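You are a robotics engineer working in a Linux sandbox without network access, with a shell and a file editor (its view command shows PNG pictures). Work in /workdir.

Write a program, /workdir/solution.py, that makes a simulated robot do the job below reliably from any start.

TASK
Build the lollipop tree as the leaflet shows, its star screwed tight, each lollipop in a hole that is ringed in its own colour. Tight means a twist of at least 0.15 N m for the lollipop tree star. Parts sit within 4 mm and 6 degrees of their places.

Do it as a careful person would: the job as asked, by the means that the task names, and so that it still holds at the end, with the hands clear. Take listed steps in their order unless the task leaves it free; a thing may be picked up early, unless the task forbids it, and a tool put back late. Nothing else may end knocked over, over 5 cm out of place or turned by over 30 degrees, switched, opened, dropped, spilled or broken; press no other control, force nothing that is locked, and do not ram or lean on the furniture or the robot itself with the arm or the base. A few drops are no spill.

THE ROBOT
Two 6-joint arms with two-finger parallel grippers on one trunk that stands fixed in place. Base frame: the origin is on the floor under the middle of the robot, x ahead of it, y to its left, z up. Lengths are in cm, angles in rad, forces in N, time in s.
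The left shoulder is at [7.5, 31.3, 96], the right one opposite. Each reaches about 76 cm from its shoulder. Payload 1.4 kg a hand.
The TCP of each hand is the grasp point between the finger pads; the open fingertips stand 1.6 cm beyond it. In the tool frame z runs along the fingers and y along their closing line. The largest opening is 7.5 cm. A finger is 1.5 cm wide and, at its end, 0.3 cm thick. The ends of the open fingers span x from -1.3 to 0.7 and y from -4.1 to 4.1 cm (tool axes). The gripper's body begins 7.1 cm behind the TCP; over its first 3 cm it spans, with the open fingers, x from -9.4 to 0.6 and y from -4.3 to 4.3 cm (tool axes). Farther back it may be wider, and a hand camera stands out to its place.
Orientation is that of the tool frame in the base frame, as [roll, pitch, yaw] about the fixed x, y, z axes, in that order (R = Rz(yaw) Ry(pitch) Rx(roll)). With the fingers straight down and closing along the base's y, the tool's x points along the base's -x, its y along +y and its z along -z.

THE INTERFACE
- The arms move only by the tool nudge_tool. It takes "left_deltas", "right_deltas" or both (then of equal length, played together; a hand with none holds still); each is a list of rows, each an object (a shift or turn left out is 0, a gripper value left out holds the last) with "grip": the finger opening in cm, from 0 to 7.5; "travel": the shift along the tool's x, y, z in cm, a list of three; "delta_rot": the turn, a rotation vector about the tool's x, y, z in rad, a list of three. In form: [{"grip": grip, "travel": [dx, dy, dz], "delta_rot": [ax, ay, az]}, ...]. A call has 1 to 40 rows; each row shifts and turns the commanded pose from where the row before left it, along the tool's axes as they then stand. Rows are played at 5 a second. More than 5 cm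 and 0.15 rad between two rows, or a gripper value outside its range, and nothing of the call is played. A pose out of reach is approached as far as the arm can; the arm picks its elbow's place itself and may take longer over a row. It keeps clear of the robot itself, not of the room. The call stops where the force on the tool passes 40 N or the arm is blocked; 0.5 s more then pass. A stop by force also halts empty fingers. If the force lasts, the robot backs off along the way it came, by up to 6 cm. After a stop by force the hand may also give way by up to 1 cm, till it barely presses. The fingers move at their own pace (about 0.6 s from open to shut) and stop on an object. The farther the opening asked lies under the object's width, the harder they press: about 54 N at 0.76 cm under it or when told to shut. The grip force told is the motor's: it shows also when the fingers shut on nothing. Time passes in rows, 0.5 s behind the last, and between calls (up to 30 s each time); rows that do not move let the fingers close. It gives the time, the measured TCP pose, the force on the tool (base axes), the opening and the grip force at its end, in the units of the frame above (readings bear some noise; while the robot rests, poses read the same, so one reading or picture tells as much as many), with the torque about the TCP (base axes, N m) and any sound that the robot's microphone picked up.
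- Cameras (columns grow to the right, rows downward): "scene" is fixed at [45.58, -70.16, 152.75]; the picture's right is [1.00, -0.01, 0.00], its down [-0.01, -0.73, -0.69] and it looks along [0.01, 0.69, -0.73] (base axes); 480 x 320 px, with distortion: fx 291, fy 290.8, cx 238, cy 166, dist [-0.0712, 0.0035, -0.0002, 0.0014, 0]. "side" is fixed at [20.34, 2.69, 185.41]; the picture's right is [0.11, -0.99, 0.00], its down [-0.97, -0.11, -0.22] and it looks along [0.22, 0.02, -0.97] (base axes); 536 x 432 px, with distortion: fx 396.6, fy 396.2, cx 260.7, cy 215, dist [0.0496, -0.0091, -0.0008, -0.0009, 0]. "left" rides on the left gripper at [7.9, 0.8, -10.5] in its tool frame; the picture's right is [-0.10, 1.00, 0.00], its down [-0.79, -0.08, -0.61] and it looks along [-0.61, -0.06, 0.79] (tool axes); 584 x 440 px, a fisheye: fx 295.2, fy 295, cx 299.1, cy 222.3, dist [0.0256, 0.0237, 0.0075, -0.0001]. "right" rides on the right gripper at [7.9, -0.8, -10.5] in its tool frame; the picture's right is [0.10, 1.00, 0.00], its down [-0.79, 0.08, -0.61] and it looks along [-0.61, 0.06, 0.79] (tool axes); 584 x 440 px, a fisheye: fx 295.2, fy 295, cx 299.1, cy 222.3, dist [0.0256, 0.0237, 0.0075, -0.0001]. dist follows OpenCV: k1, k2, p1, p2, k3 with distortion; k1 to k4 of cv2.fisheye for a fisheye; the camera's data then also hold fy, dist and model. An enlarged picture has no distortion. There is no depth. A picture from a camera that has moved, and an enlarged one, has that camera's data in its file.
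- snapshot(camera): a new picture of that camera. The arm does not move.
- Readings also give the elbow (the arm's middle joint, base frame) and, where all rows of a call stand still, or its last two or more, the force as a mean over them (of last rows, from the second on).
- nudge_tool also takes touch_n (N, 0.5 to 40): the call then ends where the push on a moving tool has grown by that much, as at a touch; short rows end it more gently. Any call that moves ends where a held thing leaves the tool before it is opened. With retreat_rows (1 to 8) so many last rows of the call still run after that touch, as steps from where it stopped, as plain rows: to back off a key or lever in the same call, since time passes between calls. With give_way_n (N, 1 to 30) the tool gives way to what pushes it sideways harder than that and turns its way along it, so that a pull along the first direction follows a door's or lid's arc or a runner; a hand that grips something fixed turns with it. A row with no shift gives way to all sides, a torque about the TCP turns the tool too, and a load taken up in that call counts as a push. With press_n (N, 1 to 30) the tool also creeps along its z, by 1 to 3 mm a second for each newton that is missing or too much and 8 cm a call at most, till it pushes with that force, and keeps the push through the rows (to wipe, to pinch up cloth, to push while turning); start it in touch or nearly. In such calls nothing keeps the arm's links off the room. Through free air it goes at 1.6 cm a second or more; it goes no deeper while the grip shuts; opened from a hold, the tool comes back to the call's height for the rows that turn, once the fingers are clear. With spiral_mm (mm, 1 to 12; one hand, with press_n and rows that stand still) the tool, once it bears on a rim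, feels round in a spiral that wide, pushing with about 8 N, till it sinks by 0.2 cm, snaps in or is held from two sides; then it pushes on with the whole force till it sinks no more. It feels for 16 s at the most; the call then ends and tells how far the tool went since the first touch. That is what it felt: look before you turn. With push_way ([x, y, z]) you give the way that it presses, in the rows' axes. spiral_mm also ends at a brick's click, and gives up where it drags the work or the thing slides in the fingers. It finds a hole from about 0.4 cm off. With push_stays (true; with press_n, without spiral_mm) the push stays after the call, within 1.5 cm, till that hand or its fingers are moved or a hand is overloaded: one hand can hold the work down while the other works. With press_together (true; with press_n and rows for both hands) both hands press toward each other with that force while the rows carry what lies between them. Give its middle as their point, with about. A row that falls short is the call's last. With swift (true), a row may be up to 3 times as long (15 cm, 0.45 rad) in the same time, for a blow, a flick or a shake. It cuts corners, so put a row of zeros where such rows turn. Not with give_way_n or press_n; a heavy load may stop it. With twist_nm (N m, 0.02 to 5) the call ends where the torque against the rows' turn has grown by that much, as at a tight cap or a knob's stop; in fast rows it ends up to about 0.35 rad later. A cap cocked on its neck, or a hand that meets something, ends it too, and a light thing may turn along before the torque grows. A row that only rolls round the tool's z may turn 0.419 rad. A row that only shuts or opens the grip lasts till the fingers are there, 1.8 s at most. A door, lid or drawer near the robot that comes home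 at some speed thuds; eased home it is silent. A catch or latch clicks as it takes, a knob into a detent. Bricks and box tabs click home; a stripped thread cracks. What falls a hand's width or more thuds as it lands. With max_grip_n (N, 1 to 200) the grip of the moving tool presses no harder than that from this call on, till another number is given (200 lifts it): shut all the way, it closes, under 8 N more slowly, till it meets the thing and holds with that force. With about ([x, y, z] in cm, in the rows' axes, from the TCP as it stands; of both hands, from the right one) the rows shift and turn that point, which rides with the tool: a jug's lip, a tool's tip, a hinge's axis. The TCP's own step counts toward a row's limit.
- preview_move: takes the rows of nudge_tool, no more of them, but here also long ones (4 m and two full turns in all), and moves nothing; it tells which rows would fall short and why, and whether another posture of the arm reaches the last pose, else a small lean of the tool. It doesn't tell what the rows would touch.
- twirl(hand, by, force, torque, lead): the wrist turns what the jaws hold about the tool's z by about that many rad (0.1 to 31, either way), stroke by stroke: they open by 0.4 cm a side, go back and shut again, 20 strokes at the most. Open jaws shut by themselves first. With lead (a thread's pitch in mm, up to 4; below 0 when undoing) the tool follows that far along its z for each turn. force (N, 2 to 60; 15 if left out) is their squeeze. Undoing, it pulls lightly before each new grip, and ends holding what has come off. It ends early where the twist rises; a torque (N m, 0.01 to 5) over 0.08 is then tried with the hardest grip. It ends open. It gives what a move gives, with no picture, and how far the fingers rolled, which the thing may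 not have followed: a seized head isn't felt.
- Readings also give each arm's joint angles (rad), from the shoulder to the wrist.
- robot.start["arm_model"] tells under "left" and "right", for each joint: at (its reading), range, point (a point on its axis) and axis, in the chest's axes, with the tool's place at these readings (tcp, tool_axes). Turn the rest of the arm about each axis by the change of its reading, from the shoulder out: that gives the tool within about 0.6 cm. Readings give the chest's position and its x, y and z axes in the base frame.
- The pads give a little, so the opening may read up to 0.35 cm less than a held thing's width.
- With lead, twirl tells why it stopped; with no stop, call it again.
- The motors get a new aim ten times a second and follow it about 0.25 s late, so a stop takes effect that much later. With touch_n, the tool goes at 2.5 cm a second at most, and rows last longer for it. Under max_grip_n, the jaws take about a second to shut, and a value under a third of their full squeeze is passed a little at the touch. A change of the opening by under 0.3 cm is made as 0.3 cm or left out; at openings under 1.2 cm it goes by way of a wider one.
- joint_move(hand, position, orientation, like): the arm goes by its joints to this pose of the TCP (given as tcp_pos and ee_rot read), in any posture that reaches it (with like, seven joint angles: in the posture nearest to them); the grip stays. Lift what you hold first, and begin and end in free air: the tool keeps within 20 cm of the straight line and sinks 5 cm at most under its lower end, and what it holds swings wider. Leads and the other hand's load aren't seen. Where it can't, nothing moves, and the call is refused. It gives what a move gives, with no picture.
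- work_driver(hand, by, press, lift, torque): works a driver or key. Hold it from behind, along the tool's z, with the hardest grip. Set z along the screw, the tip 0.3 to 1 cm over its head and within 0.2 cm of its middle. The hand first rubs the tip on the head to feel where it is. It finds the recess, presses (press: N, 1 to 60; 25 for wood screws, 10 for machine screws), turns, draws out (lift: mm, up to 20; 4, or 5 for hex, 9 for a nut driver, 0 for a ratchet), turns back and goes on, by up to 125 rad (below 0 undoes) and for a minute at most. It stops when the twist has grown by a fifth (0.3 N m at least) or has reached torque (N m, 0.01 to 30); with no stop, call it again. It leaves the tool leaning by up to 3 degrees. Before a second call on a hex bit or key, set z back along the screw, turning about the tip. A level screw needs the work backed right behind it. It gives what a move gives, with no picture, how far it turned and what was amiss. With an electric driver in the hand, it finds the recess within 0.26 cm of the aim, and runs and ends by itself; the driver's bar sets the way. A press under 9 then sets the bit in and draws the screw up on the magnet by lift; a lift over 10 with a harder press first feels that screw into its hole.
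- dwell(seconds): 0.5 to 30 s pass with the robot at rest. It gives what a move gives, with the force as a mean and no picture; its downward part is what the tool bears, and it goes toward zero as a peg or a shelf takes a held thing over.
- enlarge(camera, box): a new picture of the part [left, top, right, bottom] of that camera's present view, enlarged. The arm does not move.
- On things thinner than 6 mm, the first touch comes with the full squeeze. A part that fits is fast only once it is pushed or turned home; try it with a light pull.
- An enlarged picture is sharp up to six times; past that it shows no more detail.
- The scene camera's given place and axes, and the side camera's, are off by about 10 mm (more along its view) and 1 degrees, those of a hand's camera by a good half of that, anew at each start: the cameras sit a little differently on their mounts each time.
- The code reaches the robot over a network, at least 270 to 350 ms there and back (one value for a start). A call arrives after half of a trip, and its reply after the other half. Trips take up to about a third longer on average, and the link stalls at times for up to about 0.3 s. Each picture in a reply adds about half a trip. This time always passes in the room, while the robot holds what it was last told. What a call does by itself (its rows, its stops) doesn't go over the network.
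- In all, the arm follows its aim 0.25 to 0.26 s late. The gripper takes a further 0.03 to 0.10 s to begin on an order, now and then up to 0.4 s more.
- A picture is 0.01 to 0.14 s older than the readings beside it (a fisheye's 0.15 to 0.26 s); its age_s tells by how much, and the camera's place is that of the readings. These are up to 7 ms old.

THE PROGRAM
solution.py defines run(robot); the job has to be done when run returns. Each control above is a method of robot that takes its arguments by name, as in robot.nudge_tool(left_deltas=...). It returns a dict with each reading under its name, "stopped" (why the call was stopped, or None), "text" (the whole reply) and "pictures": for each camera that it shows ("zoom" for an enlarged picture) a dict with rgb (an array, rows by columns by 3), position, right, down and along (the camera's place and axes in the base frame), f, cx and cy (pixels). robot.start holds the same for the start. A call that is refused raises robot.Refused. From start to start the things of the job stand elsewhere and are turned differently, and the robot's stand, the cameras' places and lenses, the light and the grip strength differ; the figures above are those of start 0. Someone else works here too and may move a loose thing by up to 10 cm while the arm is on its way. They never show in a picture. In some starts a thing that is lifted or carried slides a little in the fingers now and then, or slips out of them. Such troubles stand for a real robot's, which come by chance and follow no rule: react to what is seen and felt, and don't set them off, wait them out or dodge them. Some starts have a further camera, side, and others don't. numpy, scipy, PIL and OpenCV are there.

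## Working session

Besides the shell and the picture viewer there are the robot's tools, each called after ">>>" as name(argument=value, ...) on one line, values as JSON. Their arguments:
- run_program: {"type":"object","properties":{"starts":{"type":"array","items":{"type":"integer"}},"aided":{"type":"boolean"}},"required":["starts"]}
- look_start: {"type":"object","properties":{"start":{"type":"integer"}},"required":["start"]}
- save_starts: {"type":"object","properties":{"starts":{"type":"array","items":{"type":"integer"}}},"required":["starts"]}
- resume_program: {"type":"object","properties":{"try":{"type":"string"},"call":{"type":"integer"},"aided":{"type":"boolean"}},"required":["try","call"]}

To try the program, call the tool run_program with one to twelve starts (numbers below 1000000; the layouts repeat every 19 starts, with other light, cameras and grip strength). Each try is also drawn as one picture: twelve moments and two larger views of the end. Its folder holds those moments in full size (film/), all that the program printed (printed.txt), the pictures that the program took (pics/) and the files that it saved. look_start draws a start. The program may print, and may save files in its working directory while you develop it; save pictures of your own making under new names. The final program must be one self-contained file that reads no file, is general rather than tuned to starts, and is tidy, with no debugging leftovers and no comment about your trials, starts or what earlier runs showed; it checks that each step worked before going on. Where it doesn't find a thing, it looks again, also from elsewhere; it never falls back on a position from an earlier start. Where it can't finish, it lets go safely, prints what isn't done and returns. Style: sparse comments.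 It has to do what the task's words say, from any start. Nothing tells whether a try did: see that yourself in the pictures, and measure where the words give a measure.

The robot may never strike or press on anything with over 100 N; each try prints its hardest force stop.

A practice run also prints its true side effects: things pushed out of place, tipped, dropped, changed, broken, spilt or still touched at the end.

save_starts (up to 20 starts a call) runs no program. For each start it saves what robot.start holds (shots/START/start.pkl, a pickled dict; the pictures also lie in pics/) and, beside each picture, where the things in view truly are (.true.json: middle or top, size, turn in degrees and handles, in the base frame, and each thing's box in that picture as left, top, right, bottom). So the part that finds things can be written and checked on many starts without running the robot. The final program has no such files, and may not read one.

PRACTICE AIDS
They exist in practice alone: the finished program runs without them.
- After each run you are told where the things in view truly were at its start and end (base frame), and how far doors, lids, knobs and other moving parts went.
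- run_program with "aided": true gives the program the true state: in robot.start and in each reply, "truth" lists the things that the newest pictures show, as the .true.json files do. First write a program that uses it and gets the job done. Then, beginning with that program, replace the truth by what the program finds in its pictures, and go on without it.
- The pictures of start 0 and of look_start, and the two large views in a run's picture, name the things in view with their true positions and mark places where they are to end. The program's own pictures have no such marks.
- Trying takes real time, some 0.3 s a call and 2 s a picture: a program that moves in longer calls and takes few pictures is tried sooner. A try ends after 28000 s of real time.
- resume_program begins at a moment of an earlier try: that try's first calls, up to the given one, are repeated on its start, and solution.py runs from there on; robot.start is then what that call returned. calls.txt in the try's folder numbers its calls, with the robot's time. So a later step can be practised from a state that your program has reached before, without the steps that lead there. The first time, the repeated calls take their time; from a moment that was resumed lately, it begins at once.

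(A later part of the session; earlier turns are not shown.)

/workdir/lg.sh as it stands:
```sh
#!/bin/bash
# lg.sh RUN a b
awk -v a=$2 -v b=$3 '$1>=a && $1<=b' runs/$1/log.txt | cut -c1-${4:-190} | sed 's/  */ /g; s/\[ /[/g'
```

```bash
cd /workdir; ./lg.sh 057_start2 1884 2720 200 | grep -E "push \[|PUSHED|TROUBLE|ROUND|LEAN|SEEN pink|SOUND|pick|stop|base" | sed 's/array//g; s/truth//' | cut -c1-175
```

```text
1884 SEEN pink [3.25 3.25 9.6 ] [0.49 -0.54] [0.46 -0.59] [0.52 -0.49]  ([56.6, -6.9, 89.7], 8, -61.0)
1884 SEEN pink [3.25 -3.25 9.6 ] [0.59 -0.65] [0.66 -0.66] [0.53 -0.63]  ([56.6, -6.9, 89.7], 8, -61.0)
1884 SEEN pink [-3.25 3.25 9.6 ] [0.61 -0.59] [0.63 -0.64] [0.58 -0.55]  ([50.4, 0.9, 89.7], 8, -62.0)
1884 SEEN pink [-3.25 -3.25 9.6 ] [0.7 0.68] [0.68 0.72] [0.71 0.63]  ([50.1, -6.7, 89.7], 8, 21.0)
1884 ROUND 7 True ['red', 'purple', 'blue', 'blue', 'orange', 'purple', 'red', 'pink', 'pink', 'pink', 'pink'] 2971.9
1884 push [8.8 0. 0. ] from [-0.37 -0.65 0. ] to [0.05 -0.65 0. ] 996.0 None 2971.9
1884 TROUBLE Trouble('the red lollipop cannot be pushed') 
1884 TROUBLE Trouble('the red lollipop is out of reach') 
1900 base [0.01 0. -0.06] [-0.12 0.32 0.2 ] 10
1900 push [7.12 5.17 0. ] from [0.56 0.58 0. ] to [-0.05 0.65 0. ] 9.31 ('left', 0, ([0.53, -0.77, -0.34]), ([1., -0., 0.])) 3000.3
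1900 TROUBLE Trouble('the purple lollipop cannot be pushed') 
1900 pick purple lollipop 5.32 left ball [61.29 1.61 82.97] axis in tool [-0.43 -0.5 -0.75] 4.22 3000.3
1917 LEAN purple lollipop [0.57 -0.04 5.8 ]  ([60.9, 2.4, 80.0], 5, -138.0) 3026.4
1917 push [2.72 8.37 0. ] from [0.58 0.2 0. ] to [0.65 -0.05 0. ] 996.0 None 3026.4
1917 TROUBLE Trouble('the blue lollipop cannot be pushed') 
1917 pick blue lollipop 2.24 left ball [56.84 4.73 82.97] axis in tool [-0. -0.5 -0.87] 4.22 3026.4
1933 LEAN blue lollipop [0.24 0.57 5.8 ]  ([55.9, 5.6, 80.0], 5, -119.0) 3048.3
1933 push [2.72 8.37 0. ] from [0.24 0.57 0. ] to [-0.05 0.65 0. ] -0.9 ('left', 1.7, ([0.08, -0.62, -0.78]), ([0.83, 0. , 0.55])) 3048.3
1949 PUSHED [-0.01 0.55 0. ] ([55.9, 5.5, 80.0], 5, -119.0) 3067.9
1949 push [-2.72 -8.37 0. ] from [0.62 -0.54 0. ] to [-0.05 -0.65 0. ] -1.16 ('right', 1.7, ([0.05, 0.57, -0.82]), ([0.83, 0. , 0.55])) 3067.9
1974 PUSHED [-0.07 -0.62 0. ] ([50.5, -11.2, 80.0], 6, -79.0) 3100.1
1974 push [-7.12 5.17 0. ] from [0.72 -0.25 0. ] to [0.65 0.05 0. ] -1.25 ('left', 1.7, ([0.13, -0.1 , -0.99]), ([1., 0., -0.])) 3100.1
1992 PUSHED [0.68 0.03 0. ] ([46.0, 2.4, 80.0], 6, 77.0) 3124.3
1992 push [-7.12 -5.17 0. ] from [0.59 -0.56 0. ] to [-0.05 -0.65 0. ] -1.28 ('left', 1.7, ([0.62, 0.08, -0.78]), ([0.83, -0. , 0.55])) 3124.3
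2005 PUSHED [-0.04 -0.51 0. ] ([46.2, -7.9, 80.0], 5, 171.0) 3145.6
2005 push [-8.8 0. 0. ] from [0.62 0.63 0. ] to [0.65 -0.05 0. ] 2.47 ('left', 0, ([0.5 , -0.01, -0.87]), ([1., -0., -0.])) 3145.6
2019 PUSHED [0.57 0.01 0. ] ([44.4, -3.0, 80.0], 5, 167.0) 3163.8
2019 push [3.25 3.25 9.6 ] from [0.49 -0.54 0. ] to [0.65 0.16 0. ] 3.17 ('right', 0, ([0.47, 0.44, -0.77]), ([1., -0., -0.])) 3163.8
2035 PUSHED [0.5 0.15 0. ] ([56.6, -6.8, 89.7], 8, -61.0) 3187.8
2035 push [3.25 3.25 9.6 ] from [0.5 0.15 0. ] to [-0.16 0.16 0. ] 3.74 ('left', 0, ([0.44, -0.47, -0.77]), ([1., -0., 0.])) 3187.8
2051 PUSHED [-0.13 0.32 0. ] ([56.6, -6.8, 89.7], 8, -61.0) 3210.1
2051 push [3.25 -3.25 9.6 ] from [0.59 -0.65 0. ] to [-0.16 0.16 0. ] -6.01 ('right', 1.7, ([0.17, 0.55, -0.82]), ([0.83, -0.03, 0.55])) 3210.1
2073 PUSHED [-0.68 0.05 0. ] ([56.4, -6.1, 89.7], 6, -69.0) 3240.0
2073 push [3.25 -3.25 9.6 ] from [-0.68 0.05 0. ] to [0.16 0.16 0. ] 6.32 ('right', 3.5, ([0.31, 0.61, -0.73]), ([-0.19, -0.96, -0.23])) 3240.0
2109 PUSHED [0.16 -0.72 0. ] ([56.4, -6.7, 89.7], 6, -68.0) 3293.8
2109 push [3.25 -3.25 9.6 ] from [0.16 -0.72 0. ] to [0.16 0.16 0. ] 8.39 ('right', 0, ([0.22, 0.98, -0. ]), ([0.55, -0. , 0.83])) 3293.8
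2165 PUSHED [-0.81 -0. 0. ] ([56.4, -6.0, 89.7], 6, -69.0) 3387.0
2165 push [3.25 -3.25 9.6 ] from [-0.81 -0. 0. ] to [0.16 -0.16 0. ] 7.12 ('right', 3.5, ([0.31, 0.61, -0.73]), ([-0.19, -0.96, -0.23])) 3387.0
2199 PUSHED [0.15 0.06 0. ] ([56.8, -6.4, 89.7], 1, -67.0) 3446.6
2199 push [-3.25 3.25 9.6 ] from [0.61 -0.59 0. ] to [-0.16 0.16 0. ] -5.94 ('left', 1.7, ([-0.01, -0.55, -0.83]), ([0.83, 0.01, 0.55])) 3446.6
2223 PUSHED [-0.1 0.69 0. ] ([50.1, 0.1, 89.7], 6, -69.0) 3480.8
2223 push [-3.25 3.25 9.6 ] from [-0.1 0.69 0. ] to [-0.16 -0.16 0. ] -1.05 ('left', 1.7, ([0.6 , 0.18, -0.78]), ([0.83, -0. , 0.55])) 3480.8
2241 PUSHED [-0.69 -0.15 0. ] ([50.7, 0.2, 89.7], 6, -70.0) 3508.2
2241 push [-3.25 3.25 9.6 ] from [-0.69 -0.15 0. ] to [0.16 -0.16 0. ] 2.11 ('left', 4.6, ([0.54, 0.16, -0.83]), ([0.15, -0.96, -0.26])) 3508.2
2259 PUSHED [0.16 0.7 0. ] ([50.0, 0.2, 89.7], 6, -69.0) 3528.3
2259 push [-3.25 3.25 9.6 ] from [0.16 0.7 0. ] to [0.16 -0.16 0. ] -1.72 ('left', 1.7, ([0.6 , 0.18, -0.78]), ([0.83, -0. , 0.55])) 3528.3
2278 PUSHED [0.69 -0.29 0. ] ([50.2, 0.8, 89.7], 6, -70.0) 3551.7
2278 push [-3.25 3.25 9.6 ] from [0.69 -0.29 0. ] to [-0.16 -0.16 0. ] -1.45 ('right', 1.7, ([0.59, -0.21, -0.78]), ([0.83, -0. , 0.55])) 3551.7
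2303 PUSHED [-0.67 -0.63 0. ] ([50.9, 0.4, 89.7], 9, -70.0) 3587.0
2303 push [-3.25 -3.25 9.6 ] from [0.7 0.68 0. ] to [-0.16 -0.16 0. ] -5.93 ('right', 1.7, ([0.02, 0.55, -0.83]), ([0.83, -0.01, 0.55])) 3587.0
2325 PUSHED [0.73 0.72 0. ] ([50.1, -6.7, 89.7], 9, 20.0) 3618.4
2325 push [-3.25 -3.25 9.6 ] from [0.73 0.72 0. ] to [-0.16 -0.16 0. ] -6.53 ('right', 1.7, ([0.02, 0.55, -0.83]), ([0.83, -0.01, 0.55])) 3618.4
2349 PUSHED [-0.17 -0.28 0. ] ([50.1, -5.9, 89.7], 2, 20.0) 3645.8
2375 SEEN pink [3.25 3.25 9.6 ] [-0.2 0.56] [-0.19 0.6 ] [-0.2 0.52]  ([56.7, -6.4, 89.7], 0, -67.0)
2375 SEEN pink [3.25 -3.25 9.6 ] [0.06 0.05] [0. 0.07] [0.12 0.04]  ([56.7, -6.4, 89.7], 0, -67.0)
2375 SEEN pink [-3.25 3.25 9.6 ] [-0.7 -0.64] [-0.63 -0.63] [-0.77 -0.64]  ([50.9, 0.4, 89.7], 9, -70.0)
2375 SEEN pink [-3.25 -3.25 9.6 ] [-0.14 -0.24] [-0.14 -0.23] [-0.13 -0.25]  ([50.1, -5.9, 89.7], 2, 20.0)
2375 ROUND 6 True ['red', 'purple', 'pink', 'pink'] 3704.3
2375 push [8.8 0. 0. ] from [-0.66 -0.73 0. ] to [-0.65 0.05 0. ] 996.0 None 3704.3
2375 TROUBLE Trouble('the red lollipop cannot be pushed') 
2375 TROUBLE Trouble('the red lollipop is out of reach') 
2391 base [0.01 0.09 -0.13] [-0.08 -0.03 0.12] 10
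2391 push [7.12 5.17 0. ] from [0.59 -0.65 0. ] to [-0.05 -0.65 0. ] 10.28 ('left', 0, ([0.44, -0.63, -0.64]), ([1., -0., 0.])) 3735.7
2391 TROUBLE Trouble('the purple lollipop cannot be pushed') 
2391 pick purple lollipop 7.33 left ball [62.02 0.71 82.97] axis in tool [-0.38 -0.64 -0.66] 4.22 3735.7
2415 LEAN purple lollipop [0.58 -0.13 5.8 ]  ([61.0, 2.3, 80.0], 5, -136.0) 3778.0
2415 push [-3.25 3.25 9.6 ] from [-0.7 -0.64 0. ] to [-0.65 0.16 0. ] 2.38 ('right', 3.5, ([0.44, -0.06, -0.9 ]), ([0.1 , 0.96, -0.28])) 3778.0
2434 PUSHED [-0.7 0.18 0. ] ([50.6, 0.0, 89.7], 6, -70.0) 3809.5
2434 push [-3.25 3.25 9.6 ] from [-0.7 0.18 0. ] to [0.16 0.16 0. ] 2.4 ('left', 4.6, ([0.44, 0.04, -0.9 ]), ([0.1 , -0.96, -0.28])) 3809.5
2458 PUSHED [0.1 0.26 0. ] ([50.2, 0.4, 89.7], 2, -70.0) 3844.2
2458 push [3.25 3.25 9.6 ] from [-0.2 0.56 0. ] to [-0.16 -0.16 0. ] 2.98 ('right', 0, ([0.36, 0.35, -0.87]), ([1., 0., -0.])) 3844.2
2479 PUSHED [-0.24 -0.18 0. ] ([56.7, -6.4, 89.7], 0, -67.0) 3877.4
2511 SEEN pink [3.25 3.25 9.6 ] [-0.23 -0.13] [-0.23 -0.1 ] [-0.23 -0.16]  ([56.7, -6.4, 89.7], 0, -67.0)
2511 SEEN pink [3.25 -3.25 9.6 ] [0.06 0.03] [0.03 0.03] [0.09 0.03]  ([56.7, -6.4, 89.7], 0, -67.0)
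2511 SEEN pink [-3.25 3.25 9.6 ] [0.13 0.25] [0.14 0.2 ] [0.11 0.29]  ([50.2, 0.4, 89.7], 2, -70.0)
2511 SEEN pink [-3.25 -3.25 9.6 ] [-0.18 -0.68] [-0.21 -0.68] [-0.15 -0.67]  ([50.0, -5.7, 89.7], 6, 20.0)
2511 ROUND 5 True ['red', 'orange', 'pink'] 3945.4
2511 push [8.8 0. 0. ] from [-0.67 -0.68 0. ] to [-0.65 0.05 0. ] 996.0 None 3945.4
2511 TROUBLE Trouble('the red lollipop cannot be pushed') 
2511 TROUBLE Trouble('the red lollipop is out of reach') 
2527 base [-0.04 -0.11 -0.12] [0.31 -0.03 -0.24] 11
2527 push [7.12 -5.17 0. ] from [0.68 0.66 0. ] to [-0.05 0.65 0. ] 3.67 ('right', 0, ([0.39, 0.51, -0.77]), ([1., -0., 0.])) 3976.2
2542 PUSHED [0.02 0.72 0. ] ([60.8, -7.9, 80.0], 6, 166.0) 3997.6
2542 push [-3.25 -3.25 9.6 ] from [-0.18 -0.68 0. ] to [-0.16 0.16 0. ] -1.86 ('right', 1.7, ([0.48, -0.31, -0.82]), ([0.83, 0. , 0.55])) 3997.6
2562 PUSHED [0.03 0.01 0. ] ([50.1, -6.1, 89.7], 1, 18.0) 4028.6
2594 SEEN pink [3.25 3.25 9.6 ] [-0.6 -0.23] [-0.53 -0.23] [-0.67 -0.23]  ([56.7, -6.4, 89.7], 0, -67.0)
2594 SEEN pink [3.25 -3.25 9.6 ] [0.04 0.03] [0.01 0.07] [0.07 -0. ]  ([56.7, -6.4, 89.7], 0, -67.0)
2594 SEEN pink [-3.25 3.25 9.6 ] [0.21 0.72] [0.21 0.7 ] [0.21 0.74]  ([50.0, 0.2, 89.7], 6, -70.0)
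2594 SEEN pink [-3.25 -3.25 9.6 ] [0.01 -0.02] [-0. -0.01] [0.02 -0.03]  ([50.1, -6.1, 89.7], 1, 18.0)
2594 ROUND 4 True ['red', 'pink', 'pink'] 4100.9
2594 push [8.8 0. 0. ] from [-0.7 -0.67 0. ] to [-0.65 0.05 0. ] 996.0 None 4100.9
2594 TROUBLE Trouble('the red lollipop cannot be pushed') 
2594 TROUBLE Trouble('the red lollipop is out of reach') 
2610 base [0.05 -0.04 -0.15] [-0.01 0.07 -0.19] 10
2610 push [3.25 3.25 9.6 ] from [-0.6 -0.23 0. ] to [0.16 -0.16 0. ] 9.1 ('left', 3.5, ([0.28, -0.79, -0.55]), ([-0.4 , 0.85, -0.34])) 4130.9
2666 PUSHED [0.51 -0.54 0. ] ([56.7, -6.4, 89.7], 0, -67.0) 4236.0
2666 push [3.25 3.25 9.6 ] from [0.51 -0.54 0. ] to [0.65 0.16 0. ] 3.17 ('right', 0, ([0.47, 0.44, -0.77]), ([1., 0., 0.])) 4236.0
2668 TROUBLE Trouble('the right arm finds no way') 
2668 pick pink lollipop 2.56 left ball [58.02 -1.14 92.69] axis in tool [-0.13 -0.64 -0.75] 4.22 4241.2
2684 LEAN pink lollipop [0.51 0.71 5.92]  ([57.1, -6.5, 89.7], 9, -71.0) 4262.2
2684 push [3.25 3.25 9.6 ] from [0.51 0.71 0. ] to [-0.16 -0.16 0. ] -4.95 ('left', 1.7, ([0.34, -0.52, -0.78]), ([0.85, 0.12, 0.51])) 4262.2
2710 PUSHED [-0.58 -0.19 0. ] ([57.1, -6.5, 89.7], 9, -71.0) 4292.6
2710 push [3.25 3.25 9.6 ] from [-0.58 -0.19 0. ] to [0.16 -0.16 0. ] 9.54 ('left', 3.5, ([0.28, -0.79, -0.55]), ([-0.4 , 0.85, -0.34])) 4292.6
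```

```bash
cd /workdir; ./lg.sh 057_start7 728 850 200 | grep -v "evidence\|   tree\| tree \|  *to \[" | cut -c1-170 | head -30; grep -n "found" runs/057_start7/log.txt | tail -8; cat tl.py
```

```text
728 trace [-0.33 -0.02 -1. ] tip [-0.29 0.1 -0.89] tilt [0.43 0.14 -0.09] F [-6.8 -2.1 2.1]
729 trace [-0.3 0.12 -2.4 ] tip [0.54 -0.26 -1.08] tilt [-0.35 -1.7 0.27] F [0.3 -0.3 2.8]
730 stop right stopped in row 14 (right hand): the held thing left the tool; the commanded pose is now the measured one [49.6 -2.81 84.65] [-0.7 -0.3 2.4] 0.0
731 TROUBLE Lost('the green lollipop got lost') 
743 found green lollipop [48.47 1.09 78.74] [-0.53 0.69 0.5 ]
743 pick green lollipop 8.19 right stick [49.26 -31.15 76.75] axis in tool [0.97 0. -0.26] 1.98 1167.8
747 spot green lollipop [-0.85 -0.23 -0.2 ] [-0.57 -0.63 -0.5 ] q 0.84
747 pick green lollipop 8.51 right stick [48.42 -31.38 76.55] axis in tool [0.97 0. -0.26] 1.98 1176.1
750 spot green lollipop [0.02 -0.04 -0.01] [-0.16 -0.15 0.46] q 0.84
752 spot green lollipop [0.01 -0.01 -0.04] [-0. -0. -0.05] q 0.81
757 take right stick off [0.02 -0.1 0.18] [-0.07 -0.05 0.17]
758 width 0.24 0.38 58.9
760 hold green lollipop right [4.76 0. -0.63] [0.96 0. -0.26] moved [0.06 0. -0.06] 0.34 q 0.86
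760 setting 1000.02 1000.0 least 0.65
760 hand over green lollipop to left ball axis in tool [-0.13 0.64 -0.75] [38.57 -13.87 84.5 ] 1192.4
763 hold green lollipop right [4.74 0.07 -0.74] [0.96 0.01 -0.28] moved [-0.02 0.07 -0.11] 1.35 q 0.89
766 hold green lollipop left [4.69 0.41 -0.84] [0.92 0.03 -0.38] moved [-0.05 0.35 -0.1 ] 6.02 q 0.76
768 spot green lollipop [-0.03 0.04 0.03] [2. 2.57 -2.98] q 0.67
774 take left ball off [-0.06 -0.02 0.04] [-0.07 -0.1 -0.12]
775 width 2.62 2.62 59.5
779 hold green lollipop left [-0.18 -0.01 0.79] [-0.04 0.52 -0.85] moved [-0.04 -0.01 -0.08] 10.45 q 0.71
781 setting 10.29 0.64 least 0.65
781 hand over green lollipop to right stick axis in tool [1. 0. -0.] [45.44 -16.31 90.48] 1224.4
784 hold green lollipop left [-0.21 -0.06 0.82] [-0.06 0.55 -0.83] moved [-0.02 -0.05 0.03] 2.01 q 0.49
787 hold green lollipop right [-0.15 -0.04 0.65] [-0.05 0.54 -0.84] moved [0.06 0.03 -0.17] 0.57 q 0.61
789 spot green lollipop [0.01 0.02 -0.09] [-1.62 -0.54 -0.79] q 0.66
793 take right stick off [-0.11 -0.01 -0.03] [-0.02 0.13 0. ]
794 width 0.24 0.38 58.7
798 hold green lollipop right [4.97 0.1 0.53] [1. 0.01 -0.04] moved [-0.04 0.1 -0.1 ] 2.7 q 0.82
800 setting 1000.02 1000.0 least 0.65
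168:523    found purple lollipop [ 56.53 -23.54  82.82] [0. 0. 1.]
179:555    found purple lollipop [ 40.56 -13.17  76.74] [0.   0.99 0.16]
323:743    found green lollipop [48.47  1.09 78.74] [-0.53  0.69  0.5 ]
407:866    found blue lollipop [60.15 23.8  76.48] [-0.76 -0.59  0.26]
import os,glob,sys;os.environ['OFF']='1';exec(open('lib.py').read())
from PIL import Image
BX={0:48,1:43,2:53,3:48,4:48,5:43,6:38,7:48,8:38,9:43,10:38,11:43,13:48,14:48,15:48,16:43,17:43,18:43}
def nominal(s): s%=19;return np.array([BX[s],{2:-3}.get(s,7 if s in(1,3,5,6,7,14,17,18) else 2),77.2])
def tdir(x):
    t,y=np.radians([x['tilt'],x['yaw']]);return np.array([np.sin(t)*np.cos(y),np.sin(t)*np.sin(y),np.cos(t)])
SETS=[0,1,2,5,9,10,11,14,17]
def ortho(vs,z,xs,ys,img=lambda v:v.smooth):
    P=np.stack([*np.meshgrid(xs,ys,indexing='ij'),np.full((len(xs),len(ys)),z)],-1)
    L=[]
    for a in {v.arm for v in vs}:
        own=[v for v in vs if v.arm is a]
        free=ndimage.binary_erosion(np.max([v.rgb.mean(-1) for v in own],0)>.5*a.white.mean(),iterations=3).astype(np.float32)
        for v in own:
            px=v.project(P);o=v.sample(img(v),px);o[(v.sample(free,px)<.99)|(v.ray(px)[...,2]>-.5)]=np.nan;L.append(o)
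    return np.array(L)
def draw(v,pieces,T,im=None,reach=.1,s=1):
    if im is None: im=cv2.resize(v.rgb,None,fx=s,fy=s)
    p,n,px,w=edges(v,pieces,T,reach)
    for a,b in zip(v.project(carry(T,p)),w):
        cv2.circle(im,tuple(int(round((c+.5)*s-.5)) for c in a),1,(0,255,0) if b>.25 else (255,0,0),-1)
    return im
def mont(ims,n,name='a.png',size=None):
    if size: ims=[cv2.resize(i,size,interpolation=cv2.INTER_AREA) for i in ims]
    ims=list(ims)+[np.zeros_like(ims[0])]*(-len(ims)%n)
    Image.fromarray(np.vstack([np.hstack(ims[k:k+n]) for k in range(0,len(ims),n)])).save(name)
def tri(vs,pxs):
    D=[v.ray(np.array(p,float)) for v,p in zip(vs,pxs)];M=[np.eye(3)-np.outer(d,d) for d in D]
    return np.linalg.solve(sum(M),sum(m@at(v.T) for m,v in zip(M,vs)))
def getset(s):
    A,V,tr,T=LOAD(f'cal/cal{s}.pkl');vs=[v for t,v in V if t!='tips']
    for v in vs:v.place()
    return A,vs,tr,T,T@pose(-nominal(s)-[.7,0,0])
def check(things,tr,W):
    tr=list(tr)
    for t in things:
        if t is None: print('  MISSING');continue
        T=inv(W)@t.T;c=at(T)+axis(T)*{'lollipop':-3.1,'trunk':6.4,'tier':1.55,'bead':1.3,'star':2.7}[t.kind]
        m=[x for x in tr if t.name.split()[0] in x['name'] and norm(c-x['centre'])<4]
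        e=c-m[0]['centre'] if m else None;tl=np.degrees(angle(axis(T),Z))
        if m: tr.remove(m[0])
        if e is None or norm(e)>.8 or abs(tl-m[0]['tilt'])>8 or getattr(t,'quality',1)<.35: print('  ',t.name,c,'err',e,'tilt',round(tl),m and m[0]['tilt'],'q',round(getattr(t,'quality',1),2),getattr(t,'n',''))
    print('  unmatched',[(x['name'],x['centre']) for x in tr])
import warnings;warnings.filterwarnings('ignore')
ALL=[s for s in range(19) if os.path.exists(f'sv/{s}.pkl')]
def getsv(s):
    t,tr=LOAD(f'sv/{s}.pkl');return t,tr,t.base@pose(-nominal(s)-[.7,0,0])
PAL=np.array([(220,30,30),(255,140,0),(0,180,0),(30,60,255),(140,50,200),(255,150,200),(0,200,200),(255,255,0),(170,120,50),(220,190,140),(255,255,255),(90,110,130),(140,140,140),(30,30,30),(90,50,10),(0,0,0)],np.uint8)
def crop(v,p,r,im=None,n=200):
    E=frame(at(v.T),p-at(v.T),axis(v.T,0));d=norm(p-at(v.T));g=np.linspace(-r,r,n)
    px=v.project(carry(E,np.stack([*np.meshgrid(g,g),np.full((n,n),d)],-1)))
    return v.sample(v.rgb if im is None else im,px)
def nearest(vs,p,k):
    ok=[v for v in vs if v.sample(unhidden(v),v.project(p[None]))[0]>.5 and (p-at(v.T))@axis(v.T)>0]
    return sorted(ok,key=lambda v:norm(at(v.T)-p))[:k]
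def tpos(tr,W,name): return [carry(W,[x['centre']])[0] for x in tr if name in x['name']]

def getst(s):
    t,tr=LOAD(f'st/{s}.pkl');t.__class__=globals().get('Job',Turner);level=t.arms[0].shoulder[2]
    t.stand[0]=block((-30, -44, level - 16), (17.7, 44, level - 6))
    for y in t.things: y.failures=[];y.pieces=Thing(y.kind,y.T,y.colour if y.kind=='lollipop' else None).pieces
    return t,tr
def desc(g):
    M=inv(g.G);a=axis(M);return f'{g.zone} sl{np.degrees(np.arctan2(-a[0],-a[2])):.0f} sk{np.degrees(np.arcsin(a[1])):.0f} h{carry(g.G,[g.point])[0,2]:.1f} d{g.point[2]}'
def paint(v,T,tag='',n=380,r=5.0,pc=None):
    im=v.rgb.copy();S=2;im=cv2.resize(im,None,fx=S,fy=S,interpolation=cv2.INTER_CUBIC)
    p,_,_=silhouette(v,[('x',GLOBE),('x',tube(STICK,-TIP,-NECK,24))],T)
    P=(v.project(carry(T,p))+.5)*S-.5
    for a in P: cv2.circle(im,tuple(int(round(c)) for c in a),2,(0,255,0),-1)
    lo,hi=P.min(0),P.max(0);c=(lo+hi)/2;h=max((hi-lo).max()/2*1.25,100)
    im=cv2.resize(cv2.getRectSubPix(im,(int(2*h),int(2*h)),tuple(c)),(n,n),interpolation=cv2.INTER_AREA)
    cv2.putText(im,tag,(4,16),0,.5,(255,255,0),1);return im
```

View /workdir/runs/057_start7/film.png

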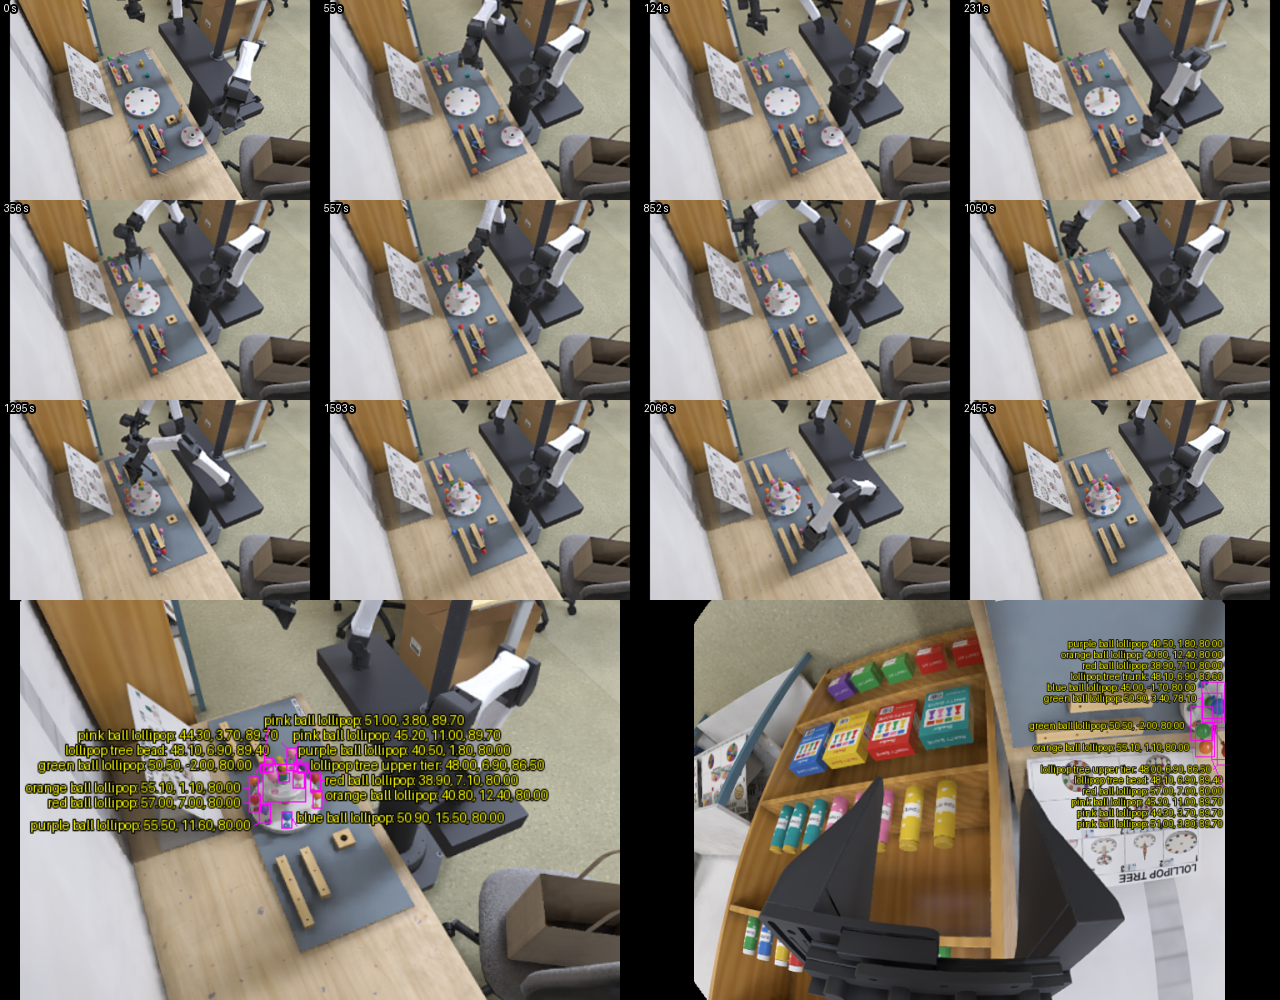

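```bash
cd /workdir; grep -H "held thing left" runs/04[4-9]_*/log.txt runs/05*/log.txt | sed 's/  */ /g; s/runs.//; s/.log.txt//; s/the held thing left the tool; the commanded pose is now the measured one//' | cut -c1-150; echo; grep -H "turned in the hand" runs/04[4-9]_*/log.txt runs/05*/log.txt | cut -c1-120; echo; grep -c "bound" runs/049*/log.txt runs/05[4-7]*/log.txt
```

```text
049_start16:388 stop right stopped in row 6 (right hand):  [27.94 5.91 84.18] [ 0.2 0. -0.4] 1.95
049_start16:390 stop left stopped in row 1 (right hand):  [ 25.55 37. 103.52] [-2.1 0.6 -0.2] 5.0
054_start2:559 stop left stopped in row 5 (left hand):  [44.21 21.35 80.55] [ 0.3 -0.5 -0.1] 0.0
057_start0:1018 stop left stopped in row 5 (left hand):  [ 49.39 -15.14 86.57] [ 0.2 -0.4 0.7] 0.0
057_start7:730 stop right stopped in row 14 (right hand):  [49.6 -2.81 84.65] [-0.7 -0.3 2.4] 0.0
057_start7:854 stop left stopped in row 5 (left hand):  [63.65 26.85 80.14] [ 0.7 -1.1 -1.6] 0.0

runs/049_start1/log.txt:898 TROUBLE Trouble('the orange lollipop has turned in the hand')
runs/049_start1/log.txt:967 TROUBLE Trouble('the purple lollipop has turned in the hand')
runs/049_start1/log.txt:980 TROUBLE Trouble('the purple lollipop has turned in the hand')
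runs/056_start7/log.txt:139 TROUBLE Trouble('the trunk has turned in the hand') 
runs/057_start15/log.txt:640 TROUBLE Trouble('the purple lollipop has turned in the hand') 

runs/049_start1/log.txt:0
runs/049_start16/log.txt:0
runs/049_start6/log.txt:0
runs/049_start9/log.txt:0
runs/054_start11/log.txt:0
runs/054_start16/log.txt:0
runs/054_start2/log.txt:0
runs/054_start6/log.txt:0
runs/055_start2/log.txt:0
runs/056_start0/log.txt:0
runs/056_start13/log.txt:3
runs/056_start15/log.txt:1
runs/056_start7/log.txt:13
runs/057_start0/log.txt:0
runs/057_start15/log.txt:4
runs/057_start2/log.txt:0
runs/057_start7/log.txt:13
```

```bash
cd /workdir; ./lg.sh 057_start15 558 700 200 | grep -v "evidence\|   tree\| tree " | cut -c1-150 | head -70
```

```text
558 ball [-0.53 -0.48 5.79] from [0.02 -0.42 5.76] q 0.73
558 LEAN red lollipop [-0.53 -0.48 5.79] truth ([56.8, 1.2, 80.0], 7, -37.0) 925.1
558 FILLED red [8.8 0. 0. ] 925.1
558 push [8.8 0. 0. ] from [-0.53 -0.48 0. ] to [-0.65 0.05 0. ] -1.54 ('right', 1.7, array([0.03, 0.55, -0.83]), array([0.83, -0. , 0.55])) 925.1
561 ball [-0.57 -0.58 5.8 ] from [-0.47 -0.56 5.6 ] q 0.92
564 run-up [-0.03 0.84 0.1 ]
565 run-up [-0.01 0.63 -0.06]
566 run-up [0.02 0.32 -0.02]
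567 ball [-0.61 -0.18 5.8 ] from [-0.62 -0.53 5.6 ] q 0.92
567 pushed [-0.61 -0.18 0. ] hand [-0.67 -0.27 5.82] ([56.8, 1.5, 80.0], 6, -34.0)
569 ball [-0.63 0.01 5.8 ] from [-0.66 -0.12 5.6 ] q 0.92
569 pushed [-0.63 0.01 0. ] hand [-0.71 -0.14 5.89] ([56.8, 1.6, 80.0], 6, -31.0)
571 ball [-0.62 -0. 5.8 ] from [-0.68 0.05 5.59] q 0.92
571 opened [-0.62 -0. 0. ] ([56.8, 1.6, 80.0], 6, -31.0)
574 ball [-0.62 0.04 5.8 ] from [-0.74 0.11 5.6 ] q 0.92
574 PUSHED [-0.62 0.04 0. ] ([56.8, 1.6, 80.0], 6, -31.0) 949.6
574 pick purple lollipop 10.27 left ball [35.49 44.41 76.57] axis in tool [0.98 0. -0.17] 4.22 949.6
579 spot purple lollipop [0.13 0.04 -0.01] [-0.23 -0.93 0.42] q 0.71
581 spot purple lollipop [0.03 -0.04 -0.07] [0.03 0.16 0.64] q 0.61
585 take left ball off [0.04 0.05 -0.06] [-0.16 0.13 0.02]
586 width 2.56 2.62 57.1
588 hold purple lollipop left [-0.25 0.04 0.79] [0.98 0.01 -0.17] moved [-0. 0.04 -0.12] 0.31 q 0.73
588 setting 1000.02 1000.0 least 0.75
588 hand over purple lollipop to right stick axis in tool [0.87 0. 0.5 ] [40. -13.3 85.97] 970.1
591 hold purple lollipop left [-0.24 0.03 0.73] [0.98 0.01 -0.18] moved [0.01 -0.01 -0.05] 0.59 q 0.67
594 hold purple lollipop right [-0.01 -0.03 0.92] [0.98 0. -0.18] moved [0.23 -0.05 0.18] 0.81 q 0.51
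596 spot purple lollipop [0.02 0.05 -0. ] [-0.23 2.02 1.33] q 0.5
602 take right stick off [-0.02 -0. -0.07] [-0.17 -0.2 0.18]
603 width 0.29 0.38 56.5
608 hold purple lollipop right [4.21 0.07 3.14] [0.96 -0.07 -0.28] moved [-0.01 0.07 -0.13] 45.91 q 0.89
610 setting 1000.02 1000.0 least 0.75
610 hand over purple lollipop to left ball axis in tool [-0.13 -0.64 -0.75] [37.37 -19.2 84.67] 1006.3
613 hold purple lollipop right [4.3 0.08 3.16] [0.96 -0.07 -0.28] moved [0.09 0.01 0.03] 0.11 q 0.84
616 hold purple lollipop left [4.37 0.1 3.13] [0.96 -0.06 -0.26] moved [0.07 0.02 -0.03] 0.96 q 0.77
618 spot purple lollipop [0. 0.01 0.01] [0. 0. -0.] q 0.4
622 take left ball off [0.01 -0.1 0.04] [0.02 0.08 -0.14]
623 width 2.6 2.62 56.0
627 hold purple lollipop left [-0.3 0.09 0.91] [0.09 -0.52 -0.85] moved [-0.09 0.09 0.06] 15.28 q 0.76
629 setting 0.48 0.64 least 0.75
632 to [-0.27 -0.12 0.9 ] tip [-0.22 -0.19 0.85] tilt [-0.03 0.02 0.07] F [-4.7 0. -0.7]
634 hold purple lollipop left [-0.33 0.04 0.9 ] [0.09 -0.52 -0.85] moved [-0.03 -0.05 -0.02] 0.0 q 0.4
639 hold purple lollipop left [-0.3 0.01 0.87] [0.54 -0.16 -0.83] moved [0.03 -0.04 -0.03] 33.79 q 0.85
640 TROUBLE Trouble('the purple lollipop has turned in the hand') 
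640 setting 20.5 0.64 least 0.75
640 hand over purple lollipop to right stick axis in tool [1. 0. -0.] [41.51 -14.71 85.57] 1056.8
644 hold purple lollipop left [-0.17 -0.04 0.94] [0.54 -0.16 -0.83] moved [0.13 -0.05 0.07] 0.0 q 0.4
648 hold purple lollipop right [-0.08 -0.07 0.99] [0.55 -0.11 -0.83] moved [0.1 -0.03 0.05] 2.97 q 0.37
651 spot purple lollipop [0.04 -0.1 0.03] [-0.46 -0.48 0.33] q 0.37
656 take right stick off [-0.06 -0.12 -0. ] [0.06 0.16 0.08]
657 width 0.27 0.38 55.5
661 hold purple lollipop right [5.86 0.12 0.6 ] [1. -0.01 0. ] moved [-0.1 0.12 -0. ] 0.87 q 0.8
663 setting 1000.02 1000.0 least 0.75
663 hand over purple lollipop to left ball axis in tool [-0.15 -0.5 -0.85] [40.74 -14.74 88.52] 1093.6
666 hold purple lollipop right [5.93 0.07 0.48] [1. -0.02 -0.02] moved [0.07 -0.05 -0.12] 1.17 q 0.89
669 hold purple lollipop left [5.91 0.11 0.53] [1. -0.01 -0.02] moved [-0.02 0.04 0.06] 0.39 q 0.73
671 spot purple lollipop [0.03 -0.07 0. ] [2.62 0.64 1.27] q 0.83
675 take left ball off [-0.02 -0. 0.06] [-0.07 -0.13 0.1 ]
676 width 2.68 2.62 56.0
680 hold purple lollipop left [-0.3 -0.05 0.82] [-0.17 -0.51 -0.84] moved [-0.12 -0.05 -0.02] 1.62 q 0.65
682 setting 0.34 0.36 least 0.75
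685 to [-0.1 -0.03 0.9 ] tip [-0.01 -0.15 0.8 ] tilt [-0.05 -0.44 -0.16] F [-10. 1.8 -0.3]
686 hold purple lollipop left [-0.27 0.03 0.85] [-0.16 -0.51 -0.85] moved [0.03 0.08 0.03] 0.73 q 0.8
687 to [0. 0. 0.3] tip [0.02 -0.12 0.31] tilt [-0.36 -0.11 0.05] F [-1.4 -0.1 0.6]
688 to [0. 0. 0.3] tip [0.01 -0.12 0.32] tilt [-0.36 -0.1 0.05] F [-0.3 0.2 0.6]
689 trace [0.34 -0.09 -1. ] tip [0.06 0.01 -1. ] tilt [-0.12 0.59 -0.08] F [2.6 -1.4 0.2]
690 trace [0.3 0.05 -2.4 ] tip [-0.03 0.06 -1.69] tilt [-0.03 0.96 -0.14] F [3.1 -0.3 3.3]
691 trace [0.07 0.01 -1.7 ] tip [-0.03 0.07 -1.55] tilt [0.09 0.62 -0.13] F [-3.6 0.7 -0.1]
692 ball [-0.04 0.05 5.8 ] from [-0.03 0.02 5.82] q 0.84
693 trace [0.06 0.02 -1.75] tip [-0.02 -0. -1.7 ] tilt [1.17 3.64 -0.04] F [-3.1 -0.1 0.5]
693 release 0 1.6 [-1.22 -0.81 -0.07 -0.58] closing [0.31 0.79 -0.53] ball [0.48 -0. 5.68] axis [3.82 0.07]
```

```bash
cd /workdir; for r in 056_start13 056_start15 056_start7 057_start15; do echo == $r; grep -B7 -A2 "bound" runs/$r/log.txt | grep -E "pick|bound|take|width|hold" | sed 's/  */ /g; s/\[ /[/g' | cut -c1-130; done; grep -h "   hold .*lollipop" runs/05[4-7]*/log.txt | sed 's/\[/ /g; s/\]/ /g' | awk '($6*$6+$7*$7)<0.6 {printf "%.1f\n", $8}' | sort -n | uniq -c | tr '\n' ';'
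```

```text
== 056_start13
650 pick orange lollipop 2.15 right ball [55.53 -23.37 82.65] axis in tool [-0.15 0.5 -0.85] 4.22 1080.1
660 take right ball off [0.1 -0.04 0.03] [0.14 0.01 0.11]
661 width 2.55 2.62 52.1
663 bound [-0.49 -0.18 0.27] [0.66 0.4 2.46] [2. 0.6 -3. ]
664 bound [-0.44 -0.07 0.29] [1.56 0.59 2.44] [-9.9 -1.9 -4.2]
665 bound [-0.74 -0.08 2.27] [0.24 0.09 0.46] [3.5 0.7 -0.6]
667 hold orange lollipop right [-0.31 0.09 0.92] [-0.13 0.53 -0.84] moved [-0.01 0.09 0.05] 2.19 q 0.73
== 056_start15
648 pick orange lollipop 2.14 right ball [56.23 -22.13 82.76] axis in tool [-0.15 0.5 -0.85] 4.22 1075.9
659 take right ball off [0.1 -0.01 -0.04] [0.16 -0.2 0.05]
660 width 2.53 2.62 55.5
662 bound [0.3 -0.06 2.85] [-0.09 -0.1 -0.24] [-0.5 0. 1.3]
664 hold orange lollipop right [-0.32 0.06 1.04] [-0.11 0.56 -0.82] moved [-0.02 0.06 0.1 ] 4.66 q 0.82
== 056_start7
706 pick green lollipop 2.08 right ball [56.37 -29.78 82.67] axis in tool [-0.15 0.5 -0.85] 4.22 1120.4
717 take right ball off [-0.26 0.1 -0.01] [-0.18 -0.02 0.05]
718 width 2.48 2.62 59.4
720 bound [-0.49 -0.18 0.25] [0.57 0.15 2.27] [4.2 -1.3 -4.5]
721 bound [-0.38 -0.01 0.25] [1.36 0.39 2.26] [-10.5 -1.5 -3.9]
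722 bound [-0.65 -0.22 0.46] [0.09 -0.1 2.06] [10.5 -0.2 -7.6]
723 bound [-0.43 -0.22 0.39] [1.07 -0.21 2.13] [-5.4 1.1 -4.4]
724 bound [-0.48 0.06 0.52] [0.62 0.61 2. ] [5.2 -1.7 -5.6]
726 bound [-0.52 -0.12 0.58] [0.59 0.09 1.94] [6.8 -0.7 -2.9]
727 bound [-0.38 -0.12 0.57] [1.45 0.13 1.94] [-6. -0.1 -3.1]
728 bound [-0.69 -0.09 0.81] [0.06 0.04 1.71] [12.1 -1.1 -8.6]
729 bound [-0.64 -0.17 0.77] [1.09 -0.45 1.75] [-6. 0.9 -4.9]
730 bound [-0.6 0.05 0.81] [0.99 0.55 1.71] [-7.3 -1.3 0. ]
732 bound [-0.64 0. 0.87] [0.71 -0.03 1.64] [6.1 -0.4 -3.1]
733 bound [-0.54 0.04 0.8 ] [1.61 -0.15 1.71] [-9.3 -0.3 -4.5]
734 bound [-0.82 0.06 2.27] [0.19 -0.03 0.25] [4.4 -0.3 0.1]
737 pick green lollipop 2.14 right ball [56.39 -29.54 84.83] axis in tool [-0. 0.26 -0.97] 4.22 1161.9
== 057_start15
696 pick orange lollipop 2.14 right ball [56.24 -22.11 82.6 ] axis in tool [-0.15 0.5 -0.85] 4.22 1142.7
708 take right ball off [0.07 0.11 0.01] [0.02 -0.01 0.03]
709 width 2.58 2.62 55.3
711 bound [-0.66 -0.21 0.16] [0.83 -0.04 2.61] [7. 1.3 -5.7]
712 bound [-0.42 -0.17 1.43] [1.55 0.23 1.35] [-7.5 -1.3 -1.1]
713 bound [-0.71 -0.28 2.34] [0.22 -0.19 0.43] [3.3 1.2 -0.7]
715 hold orange lollipop right [-0.36 0.06 0.87] [-0.12 0.57 -0.81] moved [-0.09 0.06 -0.02] 4.9 q 0.73
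1188 pick pink lollipop 2.67 left ball [49.28 -16.33 82.69] axis in tool [-0.13 -0.64 -0.75] 4.22 1904.4
1201 take left ball off [0.01 -0.1 0. ] [0.11 0.08 -0.11]
1202 width 2.53 2.62 55.6
1204 bound [-0.4 0.28 1.5 ] [0.41 -0.11 0.91] [2.6 -4.1 -1. ]
1206 hold pink lollipop left [-0.32 -0.01 0.74] [-0.24 -0.64 -0.73] moved [-0.11 -0.01 -0.16] 6.17 q 0.75
      2 0.1;      2 0.2;      1 0.3;     12 0.4;     24 0.5;     22 0.6;     45 0.7;    146 0.8;    178 0.9;     76 1.0;     20 1.1;      4 1.2;      2 1.5;      1 1.6;      5 1.7;      1 1.8;
```

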